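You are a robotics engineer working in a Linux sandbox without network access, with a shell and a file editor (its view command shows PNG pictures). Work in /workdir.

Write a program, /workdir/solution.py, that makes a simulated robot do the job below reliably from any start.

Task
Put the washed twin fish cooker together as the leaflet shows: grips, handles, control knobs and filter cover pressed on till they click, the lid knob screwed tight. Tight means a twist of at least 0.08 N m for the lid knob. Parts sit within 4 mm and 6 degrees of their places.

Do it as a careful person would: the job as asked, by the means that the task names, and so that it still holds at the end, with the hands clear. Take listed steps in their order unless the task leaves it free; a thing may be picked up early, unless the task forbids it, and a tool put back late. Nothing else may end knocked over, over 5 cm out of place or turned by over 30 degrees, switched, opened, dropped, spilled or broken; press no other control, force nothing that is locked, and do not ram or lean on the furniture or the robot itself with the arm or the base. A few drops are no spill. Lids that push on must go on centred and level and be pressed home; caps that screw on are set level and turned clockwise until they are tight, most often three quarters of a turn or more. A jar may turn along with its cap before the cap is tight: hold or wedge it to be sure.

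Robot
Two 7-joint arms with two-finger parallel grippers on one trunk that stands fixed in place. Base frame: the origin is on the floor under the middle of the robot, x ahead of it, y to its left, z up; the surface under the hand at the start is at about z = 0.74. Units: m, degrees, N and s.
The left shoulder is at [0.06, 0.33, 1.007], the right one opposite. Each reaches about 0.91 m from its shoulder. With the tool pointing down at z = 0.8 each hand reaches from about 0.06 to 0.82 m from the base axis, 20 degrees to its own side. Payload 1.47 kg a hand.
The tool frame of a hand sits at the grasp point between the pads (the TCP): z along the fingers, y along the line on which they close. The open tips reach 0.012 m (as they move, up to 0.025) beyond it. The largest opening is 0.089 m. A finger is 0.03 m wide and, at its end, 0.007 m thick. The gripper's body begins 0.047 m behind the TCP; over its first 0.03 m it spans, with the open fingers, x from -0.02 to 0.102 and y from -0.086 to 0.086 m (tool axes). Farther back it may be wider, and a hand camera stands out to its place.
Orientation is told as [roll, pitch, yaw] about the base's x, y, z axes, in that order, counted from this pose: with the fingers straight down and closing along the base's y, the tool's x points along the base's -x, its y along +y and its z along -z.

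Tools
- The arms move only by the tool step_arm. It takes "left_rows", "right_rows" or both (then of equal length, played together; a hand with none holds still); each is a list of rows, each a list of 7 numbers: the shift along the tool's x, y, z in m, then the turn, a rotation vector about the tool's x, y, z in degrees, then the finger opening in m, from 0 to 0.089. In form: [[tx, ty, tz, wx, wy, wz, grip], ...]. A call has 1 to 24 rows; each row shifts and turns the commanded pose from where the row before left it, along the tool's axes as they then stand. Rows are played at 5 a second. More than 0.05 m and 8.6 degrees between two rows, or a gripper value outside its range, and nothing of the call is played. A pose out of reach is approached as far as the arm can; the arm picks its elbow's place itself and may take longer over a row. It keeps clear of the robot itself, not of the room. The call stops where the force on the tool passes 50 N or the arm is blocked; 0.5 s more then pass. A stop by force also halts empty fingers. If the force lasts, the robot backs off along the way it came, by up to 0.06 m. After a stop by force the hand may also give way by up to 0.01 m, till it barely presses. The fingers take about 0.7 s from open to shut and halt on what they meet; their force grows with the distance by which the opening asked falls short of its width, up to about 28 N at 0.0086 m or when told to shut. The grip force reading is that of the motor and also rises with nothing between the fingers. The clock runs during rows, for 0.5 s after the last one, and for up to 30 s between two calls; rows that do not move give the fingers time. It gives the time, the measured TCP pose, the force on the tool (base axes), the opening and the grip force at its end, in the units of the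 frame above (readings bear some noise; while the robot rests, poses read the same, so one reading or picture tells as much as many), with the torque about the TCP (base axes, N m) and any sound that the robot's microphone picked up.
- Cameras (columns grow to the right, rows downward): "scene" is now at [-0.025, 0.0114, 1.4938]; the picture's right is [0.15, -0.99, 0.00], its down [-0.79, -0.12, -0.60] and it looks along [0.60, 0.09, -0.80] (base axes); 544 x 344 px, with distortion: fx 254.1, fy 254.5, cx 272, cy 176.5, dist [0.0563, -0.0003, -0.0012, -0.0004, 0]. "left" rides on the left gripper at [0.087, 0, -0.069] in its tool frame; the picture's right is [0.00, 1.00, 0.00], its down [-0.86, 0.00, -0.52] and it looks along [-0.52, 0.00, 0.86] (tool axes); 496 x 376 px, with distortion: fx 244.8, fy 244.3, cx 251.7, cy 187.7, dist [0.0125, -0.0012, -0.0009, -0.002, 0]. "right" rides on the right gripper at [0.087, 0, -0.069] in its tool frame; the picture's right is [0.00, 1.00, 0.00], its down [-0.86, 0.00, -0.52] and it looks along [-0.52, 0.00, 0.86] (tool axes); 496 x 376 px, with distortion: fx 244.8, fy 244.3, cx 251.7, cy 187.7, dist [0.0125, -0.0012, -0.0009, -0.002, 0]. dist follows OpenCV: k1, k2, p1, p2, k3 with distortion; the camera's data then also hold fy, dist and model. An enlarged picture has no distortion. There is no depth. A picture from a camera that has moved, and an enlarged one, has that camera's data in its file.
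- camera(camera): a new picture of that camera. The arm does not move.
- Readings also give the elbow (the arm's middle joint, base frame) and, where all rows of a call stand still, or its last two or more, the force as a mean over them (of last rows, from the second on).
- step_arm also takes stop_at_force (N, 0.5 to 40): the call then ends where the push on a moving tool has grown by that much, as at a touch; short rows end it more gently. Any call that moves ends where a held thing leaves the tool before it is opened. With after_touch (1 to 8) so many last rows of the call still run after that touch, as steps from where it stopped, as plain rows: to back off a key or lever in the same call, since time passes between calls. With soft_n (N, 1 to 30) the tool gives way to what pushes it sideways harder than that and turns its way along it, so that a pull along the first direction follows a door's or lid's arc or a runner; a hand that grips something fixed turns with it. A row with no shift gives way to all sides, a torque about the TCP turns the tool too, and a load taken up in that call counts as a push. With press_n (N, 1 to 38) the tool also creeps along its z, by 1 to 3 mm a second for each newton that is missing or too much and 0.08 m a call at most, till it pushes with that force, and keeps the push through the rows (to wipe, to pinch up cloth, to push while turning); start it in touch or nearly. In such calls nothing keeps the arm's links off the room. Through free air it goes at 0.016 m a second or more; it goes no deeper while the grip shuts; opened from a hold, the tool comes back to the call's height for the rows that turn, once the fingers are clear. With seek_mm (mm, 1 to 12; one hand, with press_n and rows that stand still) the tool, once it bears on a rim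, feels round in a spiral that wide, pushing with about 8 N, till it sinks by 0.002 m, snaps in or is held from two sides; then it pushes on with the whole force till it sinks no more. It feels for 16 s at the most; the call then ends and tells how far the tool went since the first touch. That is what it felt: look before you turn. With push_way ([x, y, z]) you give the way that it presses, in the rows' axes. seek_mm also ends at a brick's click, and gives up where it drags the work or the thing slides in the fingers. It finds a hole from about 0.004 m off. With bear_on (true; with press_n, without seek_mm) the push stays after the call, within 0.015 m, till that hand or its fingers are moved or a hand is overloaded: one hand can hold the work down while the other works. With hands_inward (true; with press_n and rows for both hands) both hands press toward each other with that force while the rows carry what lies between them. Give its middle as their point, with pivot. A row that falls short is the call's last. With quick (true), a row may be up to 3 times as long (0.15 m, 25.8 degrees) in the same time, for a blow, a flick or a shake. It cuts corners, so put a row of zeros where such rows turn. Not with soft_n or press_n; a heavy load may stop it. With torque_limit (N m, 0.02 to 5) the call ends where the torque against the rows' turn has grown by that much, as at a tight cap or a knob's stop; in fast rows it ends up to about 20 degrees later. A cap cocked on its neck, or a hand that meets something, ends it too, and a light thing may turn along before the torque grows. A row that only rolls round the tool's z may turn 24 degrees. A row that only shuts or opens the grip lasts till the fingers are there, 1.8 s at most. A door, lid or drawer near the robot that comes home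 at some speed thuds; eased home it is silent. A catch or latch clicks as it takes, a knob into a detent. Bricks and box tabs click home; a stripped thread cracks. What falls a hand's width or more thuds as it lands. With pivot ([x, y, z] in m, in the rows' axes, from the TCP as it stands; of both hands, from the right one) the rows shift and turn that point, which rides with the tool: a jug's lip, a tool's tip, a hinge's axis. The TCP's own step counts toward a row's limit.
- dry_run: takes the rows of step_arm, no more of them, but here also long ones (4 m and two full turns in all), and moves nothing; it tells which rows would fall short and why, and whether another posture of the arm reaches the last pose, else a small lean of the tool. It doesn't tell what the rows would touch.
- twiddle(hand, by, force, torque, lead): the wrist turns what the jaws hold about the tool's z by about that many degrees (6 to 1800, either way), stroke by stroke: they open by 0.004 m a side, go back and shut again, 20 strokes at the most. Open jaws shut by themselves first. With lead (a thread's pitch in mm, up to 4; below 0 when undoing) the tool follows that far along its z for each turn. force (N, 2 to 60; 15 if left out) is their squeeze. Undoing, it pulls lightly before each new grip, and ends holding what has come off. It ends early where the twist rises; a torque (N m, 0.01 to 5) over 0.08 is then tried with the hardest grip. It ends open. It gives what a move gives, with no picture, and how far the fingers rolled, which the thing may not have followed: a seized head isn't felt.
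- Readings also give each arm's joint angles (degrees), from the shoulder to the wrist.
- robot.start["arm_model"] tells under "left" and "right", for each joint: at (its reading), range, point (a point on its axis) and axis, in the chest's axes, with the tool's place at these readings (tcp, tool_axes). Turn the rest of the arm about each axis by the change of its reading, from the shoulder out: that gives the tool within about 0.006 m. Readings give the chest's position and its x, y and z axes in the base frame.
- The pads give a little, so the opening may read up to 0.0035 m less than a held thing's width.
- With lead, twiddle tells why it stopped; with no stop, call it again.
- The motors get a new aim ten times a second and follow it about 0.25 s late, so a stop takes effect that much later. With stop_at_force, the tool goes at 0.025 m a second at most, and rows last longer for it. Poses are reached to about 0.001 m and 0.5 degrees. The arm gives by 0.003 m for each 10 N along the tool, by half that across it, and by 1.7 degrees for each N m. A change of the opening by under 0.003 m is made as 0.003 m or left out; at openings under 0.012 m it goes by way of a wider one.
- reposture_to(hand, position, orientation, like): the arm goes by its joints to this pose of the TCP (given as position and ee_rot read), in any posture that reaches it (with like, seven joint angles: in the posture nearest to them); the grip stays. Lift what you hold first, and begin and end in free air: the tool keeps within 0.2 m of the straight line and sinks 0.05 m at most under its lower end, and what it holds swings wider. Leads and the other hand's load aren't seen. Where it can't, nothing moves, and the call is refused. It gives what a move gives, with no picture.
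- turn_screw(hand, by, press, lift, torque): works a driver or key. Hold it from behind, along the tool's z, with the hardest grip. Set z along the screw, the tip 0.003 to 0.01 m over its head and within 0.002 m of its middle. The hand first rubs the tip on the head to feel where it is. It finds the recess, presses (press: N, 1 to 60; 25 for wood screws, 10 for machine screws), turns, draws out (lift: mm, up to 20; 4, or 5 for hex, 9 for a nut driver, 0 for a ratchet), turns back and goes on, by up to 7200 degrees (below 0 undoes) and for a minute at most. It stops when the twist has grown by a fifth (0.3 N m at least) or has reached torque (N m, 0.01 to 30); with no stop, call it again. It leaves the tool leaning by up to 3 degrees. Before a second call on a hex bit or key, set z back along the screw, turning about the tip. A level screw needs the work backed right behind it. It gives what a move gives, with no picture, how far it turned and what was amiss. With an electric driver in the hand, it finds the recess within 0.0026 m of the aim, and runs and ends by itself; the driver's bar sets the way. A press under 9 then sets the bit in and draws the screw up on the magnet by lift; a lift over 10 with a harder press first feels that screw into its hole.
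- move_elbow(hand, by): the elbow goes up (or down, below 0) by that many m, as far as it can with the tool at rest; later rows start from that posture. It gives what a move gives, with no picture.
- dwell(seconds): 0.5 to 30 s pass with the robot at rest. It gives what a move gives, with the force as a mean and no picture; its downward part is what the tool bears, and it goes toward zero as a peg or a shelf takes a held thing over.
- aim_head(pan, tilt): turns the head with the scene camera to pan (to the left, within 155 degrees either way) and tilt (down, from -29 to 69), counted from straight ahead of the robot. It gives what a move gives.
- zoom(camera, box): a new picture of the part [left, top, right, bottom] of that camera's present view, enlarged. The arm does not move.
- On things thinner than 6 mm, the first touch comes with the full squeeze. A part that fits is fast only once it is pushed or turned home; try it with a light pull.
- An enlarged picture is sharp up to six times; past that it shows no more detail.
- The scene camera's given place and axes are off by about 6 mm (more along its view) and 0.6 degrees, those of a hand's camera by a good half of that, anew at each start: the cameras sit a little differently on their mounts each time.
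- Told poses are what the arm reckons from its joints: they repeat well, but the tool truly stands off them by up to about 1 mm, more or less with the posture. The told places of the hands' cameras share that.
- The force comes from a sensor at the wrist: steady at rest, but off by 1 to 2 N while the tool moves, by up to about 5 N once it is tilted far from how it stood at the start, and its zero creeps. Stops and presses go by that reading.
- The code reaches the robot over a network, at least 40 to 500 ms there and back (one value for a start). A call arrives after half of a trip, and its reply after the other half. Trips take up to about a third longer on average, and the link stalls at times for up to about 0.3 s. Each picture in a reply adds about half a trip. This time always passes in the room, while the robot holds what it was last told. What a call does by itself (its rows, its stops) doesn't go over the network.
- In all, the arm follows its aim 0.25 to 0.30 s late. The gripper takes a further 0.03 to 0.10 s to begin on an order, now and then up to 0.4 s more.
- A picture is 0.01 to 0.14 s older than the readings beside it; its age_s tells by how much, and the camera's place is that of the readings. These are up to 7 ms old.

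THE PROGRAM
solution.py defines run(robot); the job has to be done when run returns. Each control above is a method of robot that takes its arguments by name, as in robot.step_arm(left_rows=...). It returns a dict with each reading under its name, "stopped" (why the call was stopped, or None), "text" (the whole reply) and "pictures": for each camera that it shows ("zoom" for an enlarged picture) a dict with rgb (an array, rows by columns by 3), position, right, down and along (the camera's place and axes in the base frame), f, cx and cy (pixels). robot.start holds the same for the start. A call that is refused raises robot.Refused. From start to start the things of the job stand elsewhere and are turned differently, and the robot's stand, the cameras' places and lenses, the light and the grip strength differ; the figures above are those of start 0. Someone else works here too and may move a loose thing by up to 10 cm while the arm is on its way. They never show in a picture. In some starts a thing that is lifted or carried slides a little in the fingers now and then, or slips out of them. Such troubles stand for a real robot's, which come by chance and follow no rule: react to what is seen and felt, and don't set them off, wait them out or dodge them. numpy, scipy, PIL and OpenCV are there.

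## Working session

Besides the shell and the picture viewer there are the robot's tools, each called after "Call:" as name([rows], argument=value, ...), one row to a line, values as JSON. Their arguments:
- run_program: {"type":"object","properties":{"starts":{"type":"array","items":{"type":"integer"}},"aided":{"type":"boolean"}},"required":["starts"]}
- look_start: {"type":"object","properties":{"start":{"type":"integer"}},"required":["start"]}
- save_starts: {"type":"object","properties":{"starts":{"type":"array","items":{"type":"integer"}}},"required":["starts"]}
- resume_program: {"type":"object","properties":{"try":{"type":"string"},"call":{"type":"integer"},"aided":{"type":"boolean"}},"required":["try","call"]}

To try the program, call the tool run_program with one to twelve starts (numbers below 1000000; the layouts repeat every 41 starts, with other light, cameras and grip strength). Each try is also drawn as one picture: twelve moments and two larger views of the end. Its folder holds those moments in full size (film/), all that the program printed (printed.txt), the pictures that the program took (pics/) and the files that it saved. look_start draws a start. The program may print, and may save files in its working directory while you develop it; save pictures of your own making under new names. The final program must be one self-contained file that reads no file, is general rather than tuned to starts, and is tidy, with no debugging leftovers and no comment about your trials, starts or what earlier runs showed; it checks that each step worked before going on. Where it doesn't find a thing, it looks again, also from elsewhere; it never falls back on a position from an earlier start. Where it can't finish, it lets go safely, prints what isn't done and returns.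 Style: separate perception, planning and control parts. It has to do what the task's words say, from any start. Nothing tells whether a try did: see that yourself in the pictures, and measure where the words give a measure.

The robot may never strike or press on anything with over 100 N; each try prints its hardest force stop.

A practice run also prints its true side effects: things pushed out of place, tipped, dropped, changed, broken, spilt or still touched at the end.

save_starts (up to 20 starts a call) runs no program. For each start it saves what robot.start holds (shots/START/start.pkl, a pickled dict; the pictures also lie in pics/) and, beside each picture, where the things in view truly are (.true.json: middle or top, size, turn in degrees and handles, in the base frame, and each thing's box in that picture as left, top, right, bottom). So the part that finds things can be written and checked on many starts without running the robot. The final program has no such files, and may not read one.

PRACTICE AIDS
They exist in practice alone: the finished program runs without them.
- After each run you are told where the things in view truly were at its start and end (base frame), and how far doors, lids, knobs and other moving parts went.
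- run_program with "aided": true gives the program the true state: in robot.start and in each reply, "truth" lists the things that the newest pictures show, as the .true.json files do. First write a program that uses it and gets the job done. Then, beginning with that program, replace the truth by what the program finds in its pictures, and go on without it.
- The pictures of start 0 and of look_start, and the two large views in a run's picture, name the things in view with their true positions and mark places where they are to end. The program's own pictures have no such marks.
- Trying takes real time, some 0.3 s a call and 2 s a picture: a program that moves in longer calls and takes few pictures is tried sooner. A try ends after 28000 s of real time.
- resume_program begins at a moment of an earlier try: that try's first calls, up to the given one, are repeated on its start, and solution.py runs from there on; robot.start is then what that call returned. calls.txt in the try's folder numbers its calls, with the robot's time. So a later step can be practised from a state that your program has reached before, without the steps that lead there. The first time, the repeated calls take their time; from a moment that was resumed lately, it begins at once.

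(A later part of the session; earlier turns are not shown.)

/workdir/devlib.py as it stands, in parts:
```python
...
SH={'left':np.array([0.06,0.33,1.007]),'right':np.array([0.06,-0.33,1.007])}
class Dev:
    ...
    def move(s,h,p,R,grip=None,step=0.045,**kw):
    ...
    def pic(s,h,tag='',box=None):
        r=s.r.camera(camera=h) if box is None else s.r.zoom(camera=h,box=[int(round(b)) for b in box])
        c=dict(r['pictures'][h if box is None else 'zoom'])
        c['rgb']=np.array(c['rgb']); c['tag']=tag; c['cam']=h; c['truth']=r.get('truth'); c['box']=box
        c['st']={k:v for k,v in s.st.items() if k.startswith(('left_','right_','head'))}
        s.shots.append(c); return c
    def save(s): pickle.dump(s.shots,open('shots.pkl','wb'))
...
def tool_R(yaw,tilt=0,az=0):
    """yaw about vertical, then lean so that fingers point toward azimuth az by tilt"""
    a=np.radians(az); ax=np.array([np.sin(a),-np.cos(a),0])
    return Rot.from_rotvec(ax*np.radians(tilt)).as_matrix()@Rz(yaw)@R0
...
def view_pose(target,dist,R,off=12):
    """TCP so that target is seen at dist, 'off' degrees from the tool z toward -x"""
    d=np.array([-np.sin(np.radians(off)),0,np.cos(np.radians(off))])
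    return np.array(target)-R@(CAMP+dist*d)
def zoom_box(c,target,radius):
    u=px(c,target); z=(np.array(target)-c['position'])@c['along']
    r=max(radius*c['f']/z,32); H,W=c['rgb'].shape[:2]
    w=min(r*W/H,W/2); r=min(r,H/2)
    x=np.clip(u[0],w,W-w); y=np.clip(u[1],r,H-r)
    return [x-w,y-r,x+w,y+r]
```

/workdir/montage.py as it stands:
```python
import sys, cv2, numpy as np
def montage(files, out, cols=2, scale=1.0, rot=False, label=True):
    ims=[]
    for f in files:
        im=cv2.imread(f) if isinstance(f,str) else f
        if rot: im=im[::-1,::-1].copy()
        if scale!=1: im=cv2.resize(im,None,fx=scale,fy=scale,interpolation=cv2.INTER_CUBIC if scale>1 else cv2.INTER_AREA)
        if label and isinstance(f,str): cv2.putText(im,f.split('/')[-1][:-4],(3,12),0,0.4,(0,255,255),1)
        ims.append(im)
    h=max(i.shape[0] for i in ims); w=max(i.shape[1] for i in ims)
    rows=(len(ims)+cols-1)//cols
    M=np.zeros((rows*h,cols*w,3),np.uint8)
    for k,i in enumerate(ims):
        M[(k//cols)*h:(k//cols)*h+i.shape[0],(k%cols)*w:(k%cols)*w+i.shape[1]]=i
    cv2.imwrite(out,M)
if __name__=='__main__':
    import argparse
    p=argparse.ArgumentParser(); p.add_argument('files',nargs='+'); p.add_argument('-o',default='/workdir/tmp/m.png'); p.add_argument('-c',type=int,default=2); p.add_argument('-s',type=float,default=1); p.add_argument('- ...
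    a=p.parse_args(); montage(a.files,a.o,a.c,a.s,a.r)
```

Call:
run_program(starts=[0], aided=true)

```text
start 0: the program ran to its end; ended at 40 s after 57 calls; force stops 0; side effects: none; picture: runs/006_start0/film.png
truly, at the start (base frame, m): fish cooker housing middle [0.631, 0.26, 0.802], turned -82.0 degrees; enamel oil pot middle [0.592, 0.857, 0.798], turned -174.0 degrees; heater unit middle [0.524, 0.561, 0.817], turned -92.0 degrees; element guard middle [0.53, -0.365, 0.778], turned 173.0 degrees; small fry basket middle [0.358, 0.142, 0.787], turned 98.0 degrees; small fry basket middle [0.339, -0.268, 0.795], turned 0.0 degrees; drip cup middle [0.344, 0.645, 0.768], turned -45.0 degrees; fish cooker lid middle [0.536, -0.055, 0.763], turned 0.0 degrees; grease filter middle [0.74, -0.13, 0.752], turned 0.0 degrees; charcoal filter middle [0.74, -0.2, 0.752], turned 0.0 degrees; red heat knob middle [0.284, 0.913, 0.755], turned -131.0 degrees; white timer knob middle [0.327, 0.796, 0.756], turned 178.0 degrees; basket handle middle [0.713, -0.013, 0.757], turned 0.0 degrees; side grip middle [0.332, 0.593, 0.76], turned -92.0 degrees; basket handle middle [0.767, -0.013, 0.757], turned 0.0 degrees; side grip middle [0.342, 0.493, 0.76], turned -36.0 degrees
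truly, at the end (base frame, m): fish cooker housing middle [0.631, 0.26, 0.802], turned -82.0 degrees; enamel oil pot middle [0.592, 0.857, 0.798], turned -174.0 degrees; heater unit middle [0.524, 0.561, 0.817], turned -92.0 degrees; element guard middle [0.53, -0.365, 0.778], turned 173.0 degrees; small fry basket middle [0.358, 0.142, 0.787], turned 98.0 degrees; small fry basket middle [0.339, -0.268, 0.795], turned 0.0 degrees; drip cup middle [0.344, 0.645, 0.768], turned -45.0 degrees; fish cooker lid middle [0.536, -0.055, 0.763], turned 0.0 degrees; grease filter middle [0.74, -0.13, 0.752], turned 0.0 degrees; charcoal filter middle [0.74, -0.2, 0.752], turned 0.0 degrees; red heat knob middle [0.284, 0.913, 0.755], turned -131.0 degrees; white timer knob middle [0.327, 0.796, 0.756], turned 178.0 degrees; basket handle middle [0.713, -0.013, 0.757], turned 0.0 degrees; side grip middle [0.332, 0.593, 0.76], turned -92.0 degrees; basket handle middle [0.767, -0.013, 0.757], turned 0.0 degrees; side grip middle [0.342, 0.493, 0.76], turned -36.0 degrees
: joint 7 at its end (1 is at the shoulder); short by 0.038 m and 7.0 degrees)']
l [0.6266, 0.2484, 1.0256] [2.0, -7.3, -43.6] q [142.3, -88.3, -51.6, 87.2, -93.4, 121.4, -175.3] F [-0.1, -0.3, 0.1] w 0.0887 err 302.8mm 47.1deg ['left hand out of reach, approached as far as the arm can: row 1 (row 1: joint 7 at its end (1 is at the shoulder); short by 0.04 m and 7.0 degrees)']
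l [0.6143, 0.5509, 1.0022] [3.7, -9.2, -0.2] q [115.7, -93.6, -50.0, 88.3, -104.0, 122.2, -164.1] F [0.1, 0.0, -0.1] w 0.0887 err 0.5mm 0.3deg []
l [0.5552, 0.5595, 1.0244] [0.3, -0.2, 0.1] q [114.3, -90.2, -46.6, 84.9, -95.6, 133.1, -163.1] F [-0.2, -0.3, 0.1] w 0.0887 err 0.8mm 0.4deg []
l [0.5774, 0.8279, 1.0449] [4.1, -14.1, 28.8] q [112.3, -68.2, -80.1, 41.0, -87.8, 98.9, -175.5] F [0.0, 0.1, 0.4] w 0.0887 err 5.6mm 0.8deg ['left hand out of reach, approached as far as the arm can: row 7 (row 7: joint 7 at its end (1 is at the shoulder); short by 0.007 m and 0.0 degrees)']
l [0.3711, 0.5983, 0.9058] [0.1, -0.1, 0.3] q [60.5, -84.9, -68.8, 128.1, -72.7, 103.2, -168.2] F [-0.4, 0.0, -0.1] w 0.0887 err 1.8mm 0.3deg []
l [0.3675, 0.6667, 0.9006] [-0.3, 0.2, 0.3] q [70.9, -106.5, -58.3, 118.4, -90.4, 125.5, -175.2] F [-0.2, -0.4, 0.2] w 0.0887 err 184.2mm 0.5deg ['left hand out of reach, approached as far as the arm can: row 2 (row 2: joint 7 at its end (1 is at the shoulder); short by 0.016 m and 0.0 degrees)']
r [0.5689, -0.0546, 0.946] [-0.2, -0.2, 0.1] q [36.0, 22.0, -9.0, 92.0, 3.4, 66.3, -153.8] F [0.0, -0.2, -0.1] w 0.0887 err 0.8mm 0.3deg []
r [0.7424, -0.0871, 0.8926] [7.4, -18.3, -1.2] q [26.0, 41.2, -9.2, 77.5, 9.5, 42.2, -165.8] F [0.0, 0.3, -0.2] w 0.0887 err 1.2mm 0.3deg []
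r [0.7188, -0.3007, 0.8934] [1.0, -20.0, -0.4] q [-5.0, 28.0, 8.6, 98.9, -6.9, 33.5, -172.8] F [0.0, 0.3, -0.4] w 0.0887 err 1.9mm 0.2deg []
r [0.6026, -0.3451, 0.9304] [0.2, -5.6, 0.5] q [-33.8, 14.1, 34.6, 109.9, -9.6, 53.2, -175.5] F [-0.5, 0.5, -0.7] w 0.0887 err 46.8mm 5.6deg ['the right forearm leant on something, up to 36 N', 'stopped in row 4 (right hand): the arm was blocked; the commanded pose is now the measured one']
r [0.5221, -0.3173, 0.9379] [-0.9, -3.7, 0.4] q [-103.4, 7.4, 107.2, 125.1, -10.2, 53.9, -170.8] F [0.1, 0.1, -0.1] w 0.0887 err 156.6mm 3.8deg ['the right forearm leant on something, up to 47 N', 'hardest press of base, trunk or arm so far: 33 N', 'stopped in row 4 (right hand): the arm was blocked (forearm on something outside); the commanded pose is now the measured one']
```

```bash
cd /workdir; cut -c1-220 runs/006_start0/printed.txt | head -8; ls runs/006_start0/pics | grep png | tr '\n' ' '
```

```text
l [0.6557, 0.2592, 1.0745] [0.0, 0.1, 0.1] q [153.6, -38.9, -119.9, 60.4, -33.1, 96.6, -156.9] F [-0.1, -0.2, 0.4] w 0.0887 err 0.8mm 0.1deg []
l [0.6203, 0.2665, 1.0286] [-1.8, -14.8, 0.1] q [114.9, -24.1, -96.9, 103.9, -29.9, 60.4, -153.8] F [-0.3, 0.1, 0.5] w 0.0887 err 1.0mm 0.2deg []
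l [0.629, 0.2439, 1.0266] [1.9, -7.4, -43.7] q [138.5, -81.4, -59.4, 86.3, -85.0, 113.6, -175.5] F [-0.4, 0.0, -0.1] w 0.0887 err 20.1mm 37.2deg ['left hand out of reach, approached as far as the arm can: row 7 (row 7: j
l [0.6286, 0.2454, 1.0265] [2.0, -7.3, -43.6] q [141.6, -86.2, -53.9, 86.4, -91.1, 119.2, -175.3] F [-0.4, -0.1, -0.2] w 0.0887 err 273.6mm 47.1deg ['left hand out of reach, approached as far as the arm can: row 1 (row 1
l [0.6266, 0.2484, 1.0256] [2.0, -7.3, -43.6] q [142.3, -88.3, -51.6, 87.2, -93.4, 121.4, -175.3] F [-0.1, -0.3, 0.1] w 0.0887 err 302.8mm 47.1deg ['left hand out of reach, approached as far as the arm can: row 1 (row 1:
l [0.6143, 0.5509, 1.0022] [3.7, -9.2, -0.2] q [115.7, -93.6, -50.0, 88.3, -104.0, 122.2, -164.1] F [0.1, 0.0, -0.1] w 0.0887 err 0.5mm 0.3deg []
l [0.5552, 0.5595, 1.0244] [0.3, -0.2, 0.1] q [114.3, -90.2, -46.6, 84.9, -95.6, 133.1, -163.1] F [-0.2, -0.3, 0.1] w 0.0887 err 0.8mm 0.4deg []
l [0.5774, 0.8279, 1.0449] [4.1, -14.1, 28.8] q [112.3, -68.2, -80.1, 41.0, -87.8, 98.9, -175.5] F [0.0, 0.1, 0.4] w 0.0887 err 5.6mm 0.8deg ['left hand out of reach, approached as far as the arm can: row 7 (row 7: joint
000_left.png 000_right.png 000_scene.png 002_left.png 003_zoom.png 005_left.png 006_zoom.png 007_zoom.png 008_zoom.png 009_zoom.png 012_left.png 013_zoom.png 014_zoom.png 015_zoom.png 017_left.png 018_zoom.png 021_left.png 022_zoom.png 024_left.png 025_zoom.png 027_left.png 028_zoom.png 031_left.png 032_zoom.png 034_left.png 035_zoom.png 036_zoom.png 037_zoom.png 040_left.png 041_zoom.png 042_zoom.png 044_right.png 045_zoom.png 046_zoom.png 049_right.png 050_zoom.png 051_zoom.png 053_right.png 054_zoom.png 055_zoom.png 058_right.png 059_zoom.png 061_right.png 062_zoom.png 063_zoom.png 
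```

View /workdir/runs/006_start0/film.png

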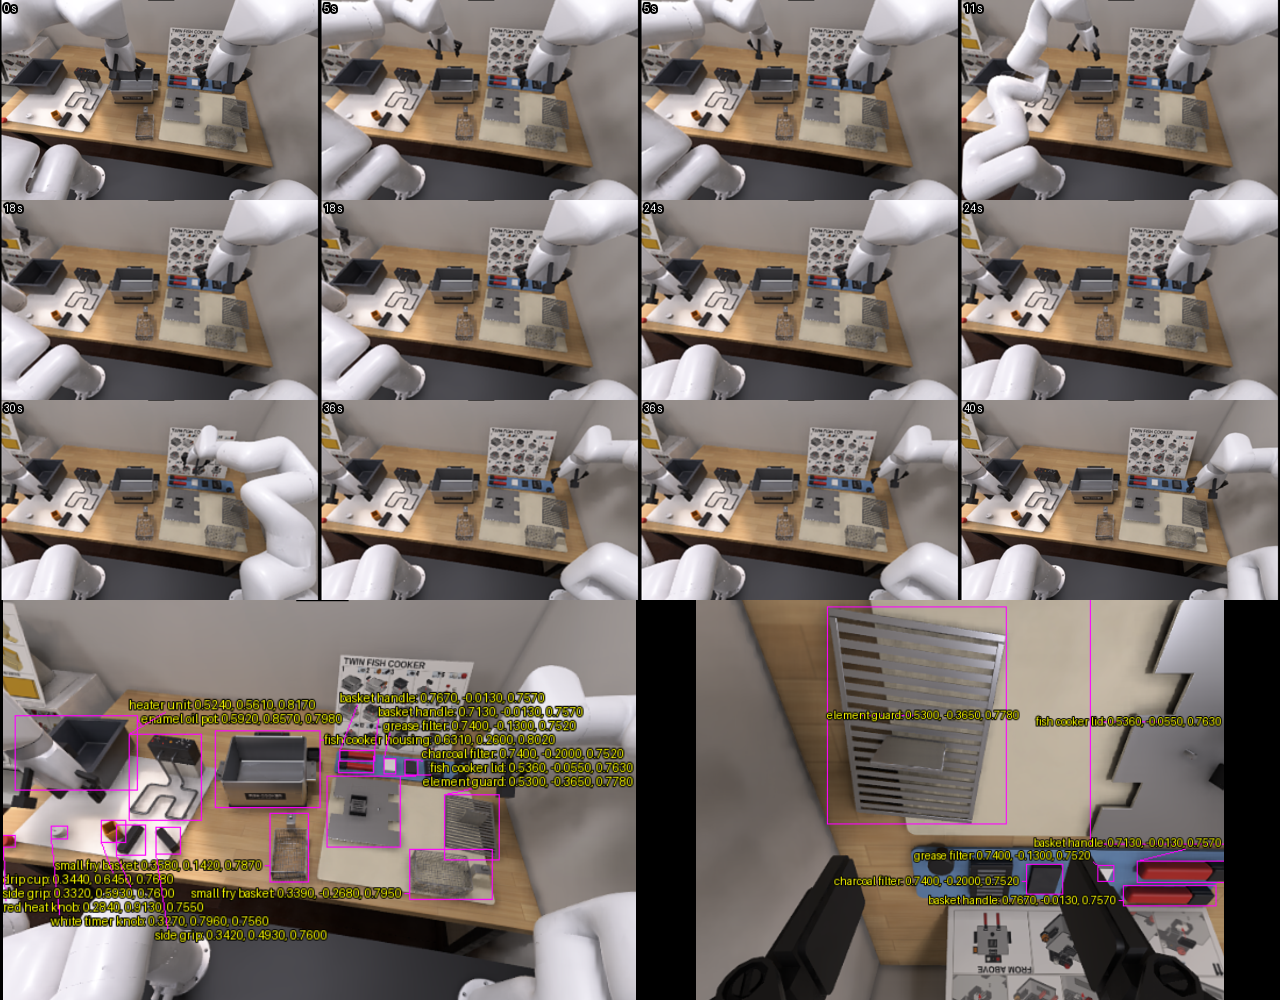

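```bash
cd /workdir/runs/006_start0/pics; python3 /workdir/montage.py 003_zoom.png 006_zoom.png 007_zoom.png 008_zoom.png 009_zoom.png 013_zoom.png 014_zoom.png 025_zoom.png 028_zoom.png 032_zoom.png 035_zoom.png 036_zoom.png -c 4 -r;  python3 /workdir/montage.py 042_zoom.png 045_zoom.png 046_zoom.png 050_zoom.png 051_zoom.png 054_zoom.png 055_zoom.png 059_zoom.png -c 4 -r -o /workdir/tmp/m2.png
```

```text
(no output)
```

View /workdir/tmp/m.png

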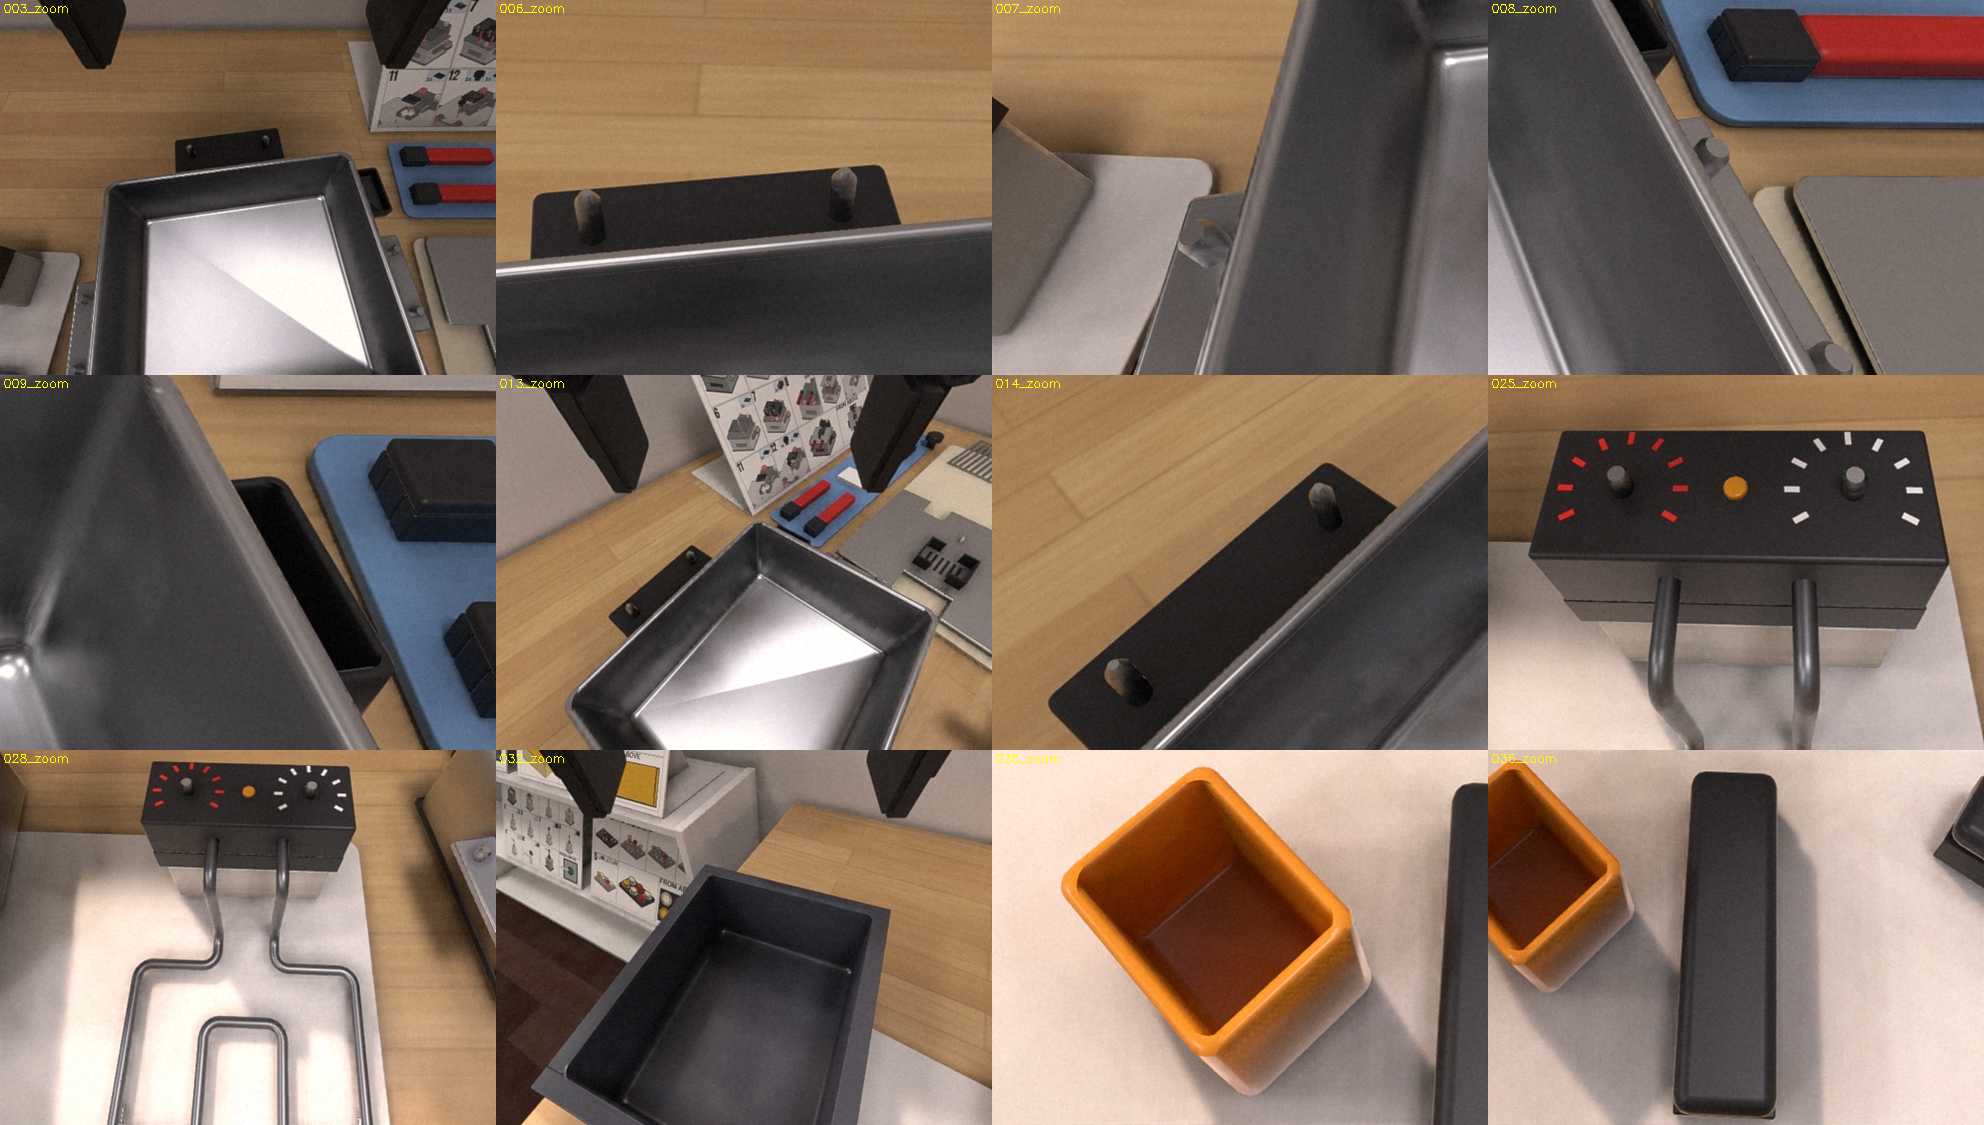

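View /workdir/tmp/m2.png

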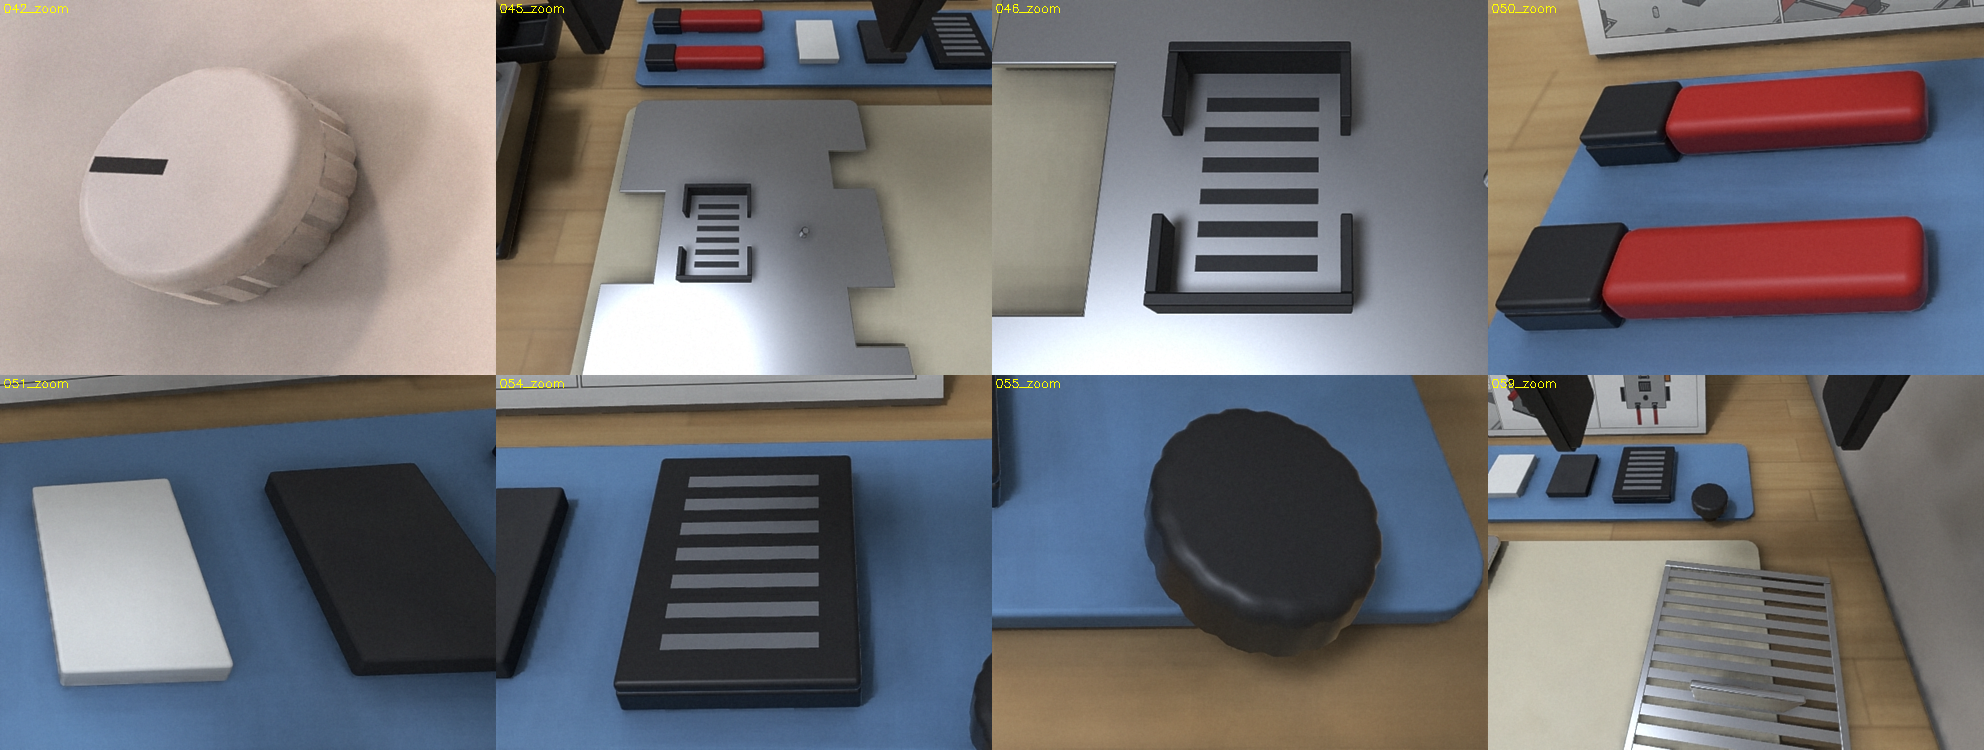

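```bash
cd /workdir
cat > solution.py <<'EOF'
import sys; sys.path.insert(0,'/workdir')
from devlib import *
def run(robot):
    d=Dev(robot)
    def shot(h,tag,t,dist,yaw,tilt,rad,az=None,off=20):
        t=np.array(t); az=np.degrees(np.arctan2(*(t-SH[h])[1::-1])) if az is None else az
        R=tool_R(yaw,tilt,az); p=view_pose(t,dist,R,off)
        d.move(h,p,R); print('    elbow',d.st[h+'_elbow'])
        c=d.pic(h,tag); 
        for tt,rr in rad: d.pic(h,tag,zoom_box(c,t if tt is None else tt,rr))
    H=[0.631,0.26,0.85]
    d.move('right',[0.35,-0.25,1.1],tool_R(-90))
    d.move('left',[0.45,0.3,1.1],tool_R(90))
    shot('left','housing',H,0.30,60,0,[(None,0.17)])
    shot('left','housing',[0.62,0.39,0.84],0.2,100,0,[(None,0.06)])
    shot('left','housing',[0.62,0.39,0.84],0.2,160,0,[(None,0.06)])
    shot('left','housing',H,0.30,150,0,[(None,0.17)])
    shot('left','housing',[0.745,0.275,0.85],0.2,180,20,[(None,0.07)],off=31)
    shot('left','housing',[0.68,0.13,0.82],0.22,220,10,[(None,0.04),([0.62,0.125,0.84],0.05)])
    shot('left','housing',H,0.30,250,0,[(None,0.17),([0.745,0.275,0.85],0.06)])
    shot('left','housing',[0.68,0.13,0.82],0.22,270,0,[(None,0.04),([0.62,0.125,0.84],0.05)],off=0)
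    shot('left','housing',[0.62,0.39,0.84],0.2,270,0,[(None,0.06)],off=31)
    shot('left','heater',[0.61,0.56,0.88],0.2,270,0,[(None,0.06)])
    shot('left','heater',[0.53,0.56,0.8],0.3,270,0,[(None,0.13)],off=31)
    shot('left','heater',[0.61,0.56,0.88],0.18,200,0,[(None,0.06),([0.61,0.595,0.885],0.01)])
    shot('left','heater',[0.53,0.56,0.8],0.3,180,0,[(None,0.13)])
    shot('left','heater',[0.53,0.56,0.8],0.3,110,0,[(None,0.13)],off=35)
    shot('left','pot',[0.592,0.857,0.84],0.3,120,15,[(None,0.16)])
    shot('left','pot',[0.592,0.857,0.84],0.3,220,25,[(None,0.16)],off=25)
    shot('left','pot',[0.592,0.857,0.82],0.35,290,10,[(None,0.16)],off=40)
    shot('left','small',[0.31,0.85,0.76],0.2,250,0,[([0.284,0.913,0.755],0.025),([0.327,0.796,0.756],0.025)])
    shot('left','small',[0.31,0.85,0.76],0.2,150,0,[([0.284,0.913,0.755],0.025),([0.327,0.796,0.756],0.025)])
    shot('left','small',[0.33,0.6,0.76],0.22,150,0,[([0.344,0.645,0.77],0.035),([0.332,0.593,0.76],0.05),([0.342,0.493,0.76],0.05)])
    shot('left','small',[0.33,0.6,0.76],0.22,250,0,[([0.344,0.645,0.77],0.035),([0.332,0.593,0.76],0.05),([0.342,0.493,0.76],0.05)],off=35)
    shot('left','basket',[0.358,0.142,0.8],0.24,180,0,[(None,0.09),([0.43,0.152,0.83],0.03)])
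    shot('left','basket',[0.358,0.142,0.8],0.24,90,0,[(None,0.09),([0.43,0.152,0.83],0.03)],off=45)
    d.move('left',[0.35,0.5,1.1],tool_R(180))
    shot('right','lid',[0.536,-0.055,0.76],0.26,-90,0,[(None,0.14),([0.536,-0.03,0.765],0.05)])
    shot('right','lid',[0.536,-0.055,0.76],0.26,-180,0,[(None,0.14),([0.536,-0.03,0.765],0.05),([0.536,-0.09,0.765],0.01)],off=35)
    shot('right','lid',[0.536,-0.055,0.76],0.26,-250,0,[(None,0.14),([0.536,-0.03,0.765],0.05)])
    shot('right','tray',[0.74,-0.07,0.76],0.2,-180,20,[([0.74,-0.013,0.76],0.06),([0.74,-0.165,0.76],0.05)],off=25)
    shot('right','tray',[0.74,-0.07,0.76],0.2,-90,20,[([0.74,-0.013,0.76],0.06),([0.74,-0.165,0.76],0.05)],off=25)
    shot('right','tray',[0.72,-0.3,0.76],0.2,-90,20,[([0.74,-0.278,0.76],0.05),([0.689,-0.346,0.762],0.03)],off=35)
    shot('right','tray',[0.72,-0.3,0.76],0.2,-180,20,[([0.74,-0.278,0.76],0.05),([0.689,-0.346,0.762],0.03)],off=25)
    shot('right','guard',[0.53,-0.365,0.76],0.26,-180,0,[(None,0.12)])
    shot('right','guard',[0.53,-0.365,0.76],0.26,-100,0,[(None,0.12)],off=35)
    d.save()
EOF
```

```text
(no output)
```

Call:
run_program(starts=[0], aided=true)

```text
start 0: the program ran to its end; ended at 112 s after 119 calls; force stops 0; side effects: none; picture: runs/007_start0/film.png
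truly, at the start (base frame, m): fish cooker housing middle [0.631, 0.26, 0.802], turned -82.0 degrees; enamel oil pot middle [0.592, 0.857, 0.798], turned -174.0 degrees; heater unit middle [0.524, 0.561, 0.817], turned -92.0 degrees; element guard middle [0.53, -0.365, 0.778], turned 173.0 degrees; small fry basket middle [0.358, 0.142, 0.787], turned 98.0 degrees; small fry basket middle [0.339, -0.268, 0.795], turned 0.0 degrees; drip cup middle [0.344, 0.645, 0.768], turned -45.0 degrees; fish cooker lid middle [0.536, -0.055, 0.763], turned 0.0 degrees; grease filter middle [0.74, -0.13, 0.752], turned 0.0 degrees; charcoal filter middle [0.74, -0.2, 0.752], turned 0.0 degrees; red heat knob middle [0.284, 0.913, 0.755], turned -131.0 degrees; white timer knob middle [0.327, 0.796, 0.756], turned 178.0 degrees; basket handle middle [0.713, -0.013, 0.757], turned 0.0 degrees; side grip middle [0.332, 0.593, 0.76], turned -92.0 degrees; basket handle middle [0.767, -0.013, 0.757], turned 0.0 degrees; side grip middle [0.342, 0.493, 0.76], turned -36.0 degrees
truly, at the end (base frame, m): fish cooker housing middle [0.631, 0.26, 0.802], turned -82.0 degrees; enamel oil pot middle [0.592, 0.857, 0.798], turned -174.0 degrees; heater unit middle [0.524, 0.561, 0.817], turned -92.0 degrees; element guard middle [0.53, -0.365, 0.778], turned 173.0 degrees; small fry basket middle [0.358, 0.142, 0.787], turned 98.0 degrees; small fry basket middle [0.339, -0.268, 0.795], turned 0.0 degrees; drip cup middle [0.344, 0.645, 0.768], turned -45.0 degrees; fish cooker lid middle [0.536, -0.055, 0.763], turned 0.0 degrees; grease filter middle [0.74, -0.13, 0.752], turned 0.0 degrees; charcoal filter middle [0.74, -0.2, 0.752], turned 0.0 degrees; red heat knob middle [0.284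, 0.913, 0.755], turned -131.0 degrees; white timer knob middle [0.327, 0.796, 0.756], turned 178.0 degrees; basket handle middle [0.713, -0.013, 0.757], turned 0.0 degrees; side grip middle [0.332, 0.593, 0.76], turned -92.0 degrees; basket handle middle [0.767, -0.013, 0.757], turned 0.0 degrees; side grip middle [0.342, 0.493, 0.76], turned -36.0 degrees

l [0.3437, 0.6373, 0.8717] [-0.1, -0.1, -109.7] q [-9.8, -2.4, -37.3, 136.0, -2.1, 46.0, 24.6] F [-0.1, -0.4, 0.4] w 0.0887 err 0.7mm 0.3deg ['the right forearm leant on something, up to 13 N']
    elbow [0.0841, 0.366, 1.301]
l [0.3517, 0.1417, 0.9561] [0.0, 0.1, 179.7] q [27.8, -23.3, 4.7, 141.5, 2.0, 61.7, 30.9] F [-0.1, -0.2, 0.1] w 0.0887 err 1.5mm 0.3deg ['the right forearm leant on something, up to 14 N']
    elbow [-0.0021, 0.3579, 1.2971]
l [0.3588, 0.0606, 0.9021] [0.2, -0.2, 90.4] q [41.3, -7.7, 0.8, 136.7, 0.1, 51.2, -47.6] F [0.4, -0.3, 0.2] w 0.0887 err 2.1mm 0.5deg ['the right forearm leant on something, up to 13 N']
    elbow [0.0691, 0.321, 1.3039]
l [0.3498, 0.4985, 1.0979] [0.3, 0.1, 179.7] q [3.7, -31.0, -24.6, 120.9, -12.1, 87.7, -17.5] F [0.0, -0.2, 0.5] w 0.0887 err 2.6mm 0.4deg ['the right forearm leant on something, up to 22 N']
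r [0.536, -0.0529, 0.9361] [0.1, 0.3, -90.0] q [28.9, 16.6, 1.4, 101.0, -0.2, 62.1, -59.7] F [0.0, -0.2, 0.0] w 0.0887 err 0.8mm 0.3deg ['the right forearm leant on something, up to 10 N']
    elbow [0.1769, -0.2639, 1.2732]
r [0.5976, -0.055, 0.9028] [0.3, 0.0, -180.0] q [35.6, 29.5, -10.7, 88.1, 5.6, 63.1, 23.7] F [-0.2, -0.1, 0.2] w 0.0887 err 1.3mm 0.3deg []
    elbow [0.219, -0.228, 1.237]
r [0.5374, -0.057, 0.9357] [-0.1, -0.2, 110.1] q [50.1, 17.9, -23.1, 101.0, 8.0, 62.6, 94.2] F [-0.3, -0.2, -0.1] w 0.0887 err 0.9mm 0.2deg []
    elbow [0.163, -0.2391, 1.2709]
r [0.7003, -0.0845, 0.8638] [-7.0, 18.5, 178.7] q [27.6, 35.4, -7.9, 92.1, 7.0, 33.2, 17.0] F [0.1, 0.1, -0.6] w 0.0887 err 1.9mm 0.5deg []
    elbow [0.251, -0.2382, 1.2159]
r [0.7044, -0.0852, 0.8653] [18.9, 7.2, -88.4] q [11.1, 36.1, 11.6, 91.3, -10.9, 33.4, -63.0] F [-0.2, 0.3, -0.1] w 0.0887 err 1.0mm 0.5deg []
    elbow [0.2678, -0.2779, 1.2131]
r [0.6878, -0.2728, 0.8498] [20.0, 1.0, -90.0] q [-2.2, 27.0, 7.9, 108.5, -9.7, 24.9, -77.5] F [-0.1, 0.7, 0.2] w 0.0887 err 1.0mm 0.2deg []
    elbow [0.2391, -0.3299, 1.244]
r [0.6796, -0.3032, 0.8639] [-1.0, 19.9, 179.7] q [10.9, 24.0, -8.9, 110.6, 7.5, 26.0, -2.6] F [-0.2, 0.4, -0.2] w 0.0887 err 1.7mm 0.1deg []
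    elbow [0.225, -0.3059, 1.2539]
r [0.5317, -0.3648, 0.935] [-0.1, 0.3, 180.0] q [8.4, 2.4, -12.8, 119.8, 0.8, 57.6, -4.8] F [-0.4, 0.1, 0.3] w 0.0887 err 0.4mm 0.3deg []
    elbow [0.1241, -0.3318, 1.2979]
r [0.5405, -0.3041, 0.9047] [-0.2, -0.4, -100.0] q [9.0, 6.4, -5.9, 119.9, 0.4, 54.0, -77.1] F [-0.2, 0.0, -0.1] w 0.0887 err 0.8mm 0.4deg []
    elbow [0.1439, -0.322, 1.292]
```

```bash
cd /workdir; cut -c1-200 runs/007_start0/printed.txt | sed 's/F \[[^]]*\] w 0.088.//; s/the right forearm leant on something/LEAN/' | paste -sd' ' | sed 's/ \([lr] \[\)/\n\1/g' | head -24; ls runs/007_start0/pics | grep png | tr '\n' ' '
```

```text
r [0.3584, -0.1947, 1.1043] [-0.1, -0.2, -46.1] q [29.7, -28.7, -3.7, 121.2, -2.0, 87.4, -107.4]  err 56.1mm 43.9deg ['LEAN, up to 35 N', 'st
l [0.4499, 0.2999, 1.0995] [-0.3, 0.2, 90.1] q [55.2, -23.6, -40.1, 112.0, -14.8, 86.2, -71.4]  err 0.5mm 0.4deg ['LEAN, up to 10 N']
l [0.6235, 0.2471, 1.0619] [0.5, 0.1, 60.0] q [44.9, 26.7, -50.9, 75.4, 20.3, 87.6, -123.8]  err 1.2mm 0.5deg ['LEAN, up to 11 N']     elbow [0.203, 0.2451, 1.254]
l [0.6168, 0.4076, 0.9587] [-0.4, 0.0, 100.0] q [38.8, 29.0, -58.2, 94.6, 25.9, 70.8, -104.8]  err 0.8mm 0.4deg ['LEAN, up to 15 N']     elbow [0.2171, 0.261, 1.25]
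l [0.6023, 0.3966, 0.9591] [0.3, -0.3, 159.9] q [49.0, 33.8, -71.0, 97.1, 33.2, 74.0, -49.1]  err 0.4mm 0.4deg ['LEAN, up to 11 N']     elbow [0.2141, 0.229, 1.2409]
l [0.6438, 0.2519, 1.0619] [-0.3, 0.0, 150.1] q [47.6, 37.8, -65.7, 68.5, 33.8, 93.0, -40.4]  err 1.3mm 0.3deg ['LEAN, up to 12 N']     elbow [0.228, 0.217, 1.2251]
l [0.7256, 0.278, 0.9527] [1.9, 19.6, -179.7] q [51.8, 44.8, -66.1, 88.8, 51.8, 56.7, -24.0]  err 1.1mm 0.4deg ['LEAN, up to 12 N']     elbow [0.235, 0.1848, 1.1999]
l [0.6482, 0.1297, 0.9534] [8.4, 5.8, -139.6] q [70.9, 47.1, -74.5, 89.5, 50.2, 69.8, 30.8]  err 1.2mm 0.5deg ['LEAN, up to 11 N']     elbow [0.1809, 0.135, 1.196]
l [0.6364, 0.2744, 1.0621] [0.0, -0.2, -110.1] q [51.3, 43.3, -79.1, 71.0, 42.9, 96.7, 52.1]  err 0.9mm 0.2deg ['LEAN, up to 13 N']     elbow [0.23, 0.2, 1.2132]
l [0.6803, 0.043, 0.9715] [0.0, -0.1, -89.8] q [42.6, 63.7, -67.3, 34.5, 57.1, 99.7, 100.8]  err 0.6mm 0.2deg ['LEAN, up to 15 N']     elbow [0.2932, 0.1821, 1.1191]
l [0.6203, 0.4067, 0.942] [0.0, -0.3, -90.1] q [48.2, 50.0, -81.3, 92.5, 50.1, 81.9, 51.8]  err 0.9mm 0.3deg ['LEAN, up to 14 N']     elbow [0.252, 0.1931, 1.189]
l [0.6103, 0.5402, 0.9999] [0.0, -0.2, -90.1] q [27.2, 47.9, -78.9, 78.5, 46.8, 89.8, 43.0]  err 1.6mm 0.2deg ['LEAN, up to 19 N']     elbow [0.283, 0.273, 1.1959]
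l [0.5299, 0.6273, 0.9887] [0.4, 0.4, -90.0] q [25.7, 44.5, -83.4, 91.0, 44.5, 84.1, 29.8]  err 0.6mm 0.6deg ['LEAN, up to 13 N']     elbow [0.2721, 0.2859, 1.212]
l [0.5862, 0.5523, 0.9797] [0.0, -0.4, -160.0] q [27.3, 38.0, -69.8, 87.5, 35.8, 80.0, -25.0]  err 1.1mm 0.4deg ['LEAN, up to 13 N']     elbow [0.2561, 0.284, 1.227]
l [0.5453, 0.5586, 1.0119] [0.1, 0.2, 179.8] q [32.8, 27.2, -72.4, 94.2, 26.7, 78.3, -43.5]  err 1.8mm 0.3deg ['LEAN, up to 12 N']     elbow [0.2119, 0.292, 1.26]
l [0.5594, 0.4808, 0.9772] [0.0, -0.1, 110.3] q [36.7, 17.4, -60.2, 103.2, 16.1, 68.7, -98.0]  err 0.9mm 0.3deg ['LEAN, up to 13 N']     elbow [0.178, 0.299, 1.279]
l [0.5619, 0.8047, 1.0453] [-14.4, -3.9, 120.3] q [-15.1, 42.2, -51.1, 60.9, 34.9, 75.0, -118.6]  err 1.3mm 0.2deg ['LEAN, up to 25 N']     elbow [0.263, 0.4271, 1.202]
l [0.5584, 0.8194, 1.0412] [-2.2, 25.1, -140.1] q [-1.0, 43.5, -68.0, 76.9, 49.9, 61.6, -28.6]  err 0.8mm 0.4deg ['LEAN, up to 10 N']     elbow [0.2751, 0.3822, 1.206]
l [0.5363, 0.9014, 1.0334] [7.8, 14.6, -97.8] q [-41.0, 63.2, -57.2, 20.0, 52.3, 88.5, 23.0]  err 63.0mm 29.8deg ['left hand out of reach, approached as far as the arm can     elbow [0.2381, 0.5431, 1.1142]
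l [0.3043, 0.8326, 0.8791] [0.3, 0.1, -110.1] q [-13.0, 39.5, -63.4, 101.1, 39.3, 64.7, -19.4]  err 0.7mm 0.3deg ['LEAN, up to 9 N']     elbow [0.249, 0.422, 1.2179]
l [0.2925, 0.8598, 0.8774] [0.5, -0.2, 150.1] q [-30.5, 33.5, -44.0, 96.3, 25.6, 61.3, -112.3]  err 2.1mm 0.5deg ['LEAN, up to 16 N']     elbow [0.2081, 0.4591, 1.23]
l [0.3198, 0.6061, 0.8973] [-0.3, 0.0, 149.8] q [-1.2, -17.1, -44.3, 141.8, -15.3, 51.3, -64.7]  err 0.5mm 0.4deg ['LEAN, up to 13 N']     elbow [0.0091, 0.366, 1.298]
l [0.3437, 0.6373, 0.8717] [-0.1, -0.1, -109.7] q [-9.8, -2.4, -37.3, 136.0, -2.1, 46.0, 24.6]  err 0.7mm 0.3deg ['LEAN, up to 13 N']     elbow [0.0841, 0.366, 1.301]
l [0.3517, 0.1417, 0.9561] [0.0, 0.1, 179.7] q [27.8, -23.3, 4.7, 141.5, 2.0, 61.7, 30.9]  err 1.5mm 0.3deg ['LEAN, up to 14 N']     elbow [-0.0021, 0.3579, 1.2971]
000_left.png 000_right.png 000_scene.png 005_left.png 006_zoom.png 008_left.png 009_zoom.png 012_left.png 013_zoom.png 015_left.png 016_zoom.png 018_left.png 020_zoom.png 022_left.png 023_zoom.png 024_zoom.png 026_left.png 028_zoom.png 029_zoom.png 031_left.png 032_zoom.png 033_zoom.png 036_left.png 037_zoom.png 039_left.png 040_zoom.png 042_left.png 043_zoom.png 046_left.png 047_zoom.png 048_zoom.png 050_left.png 051_zoom.png 054_left.png 055_zoom.png 057_left.png 058_zoom.png 061_left.png 062_zoom.png 064_left.png 065_zoom.png 068_left.png 069_zoom.png 070_zoom.png 072_left.png 074_zoom.png 075_zoom.png 077_left.png 078_zoom.png 079_zoom.png 080_zoom.png 083_left.png 084_zoom.png 085_zoom.png 086_zoom.png 088_left.png 089_zoom.png 090_zoom.png 093_left.png 094_zoom.png 095_zoom.png 099_right.png 100_zoom.png 101_zoom.png 103_right.png 104_zoom.png 106_zoom.png 107_zoom.png 109_right.png 110_zoom.png 111_zoom.png 114_right.png 115_zoom.png 116_zoom.png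 118_right.png 119_zoom.png 120_zoom.png 123_right.png 124_zoom.png 125_zoom.png 127_right.png 128_zoom.png 129_zoom.png 132_right.png 133_zoom.png 135_right.png 136_zoom.png 
```

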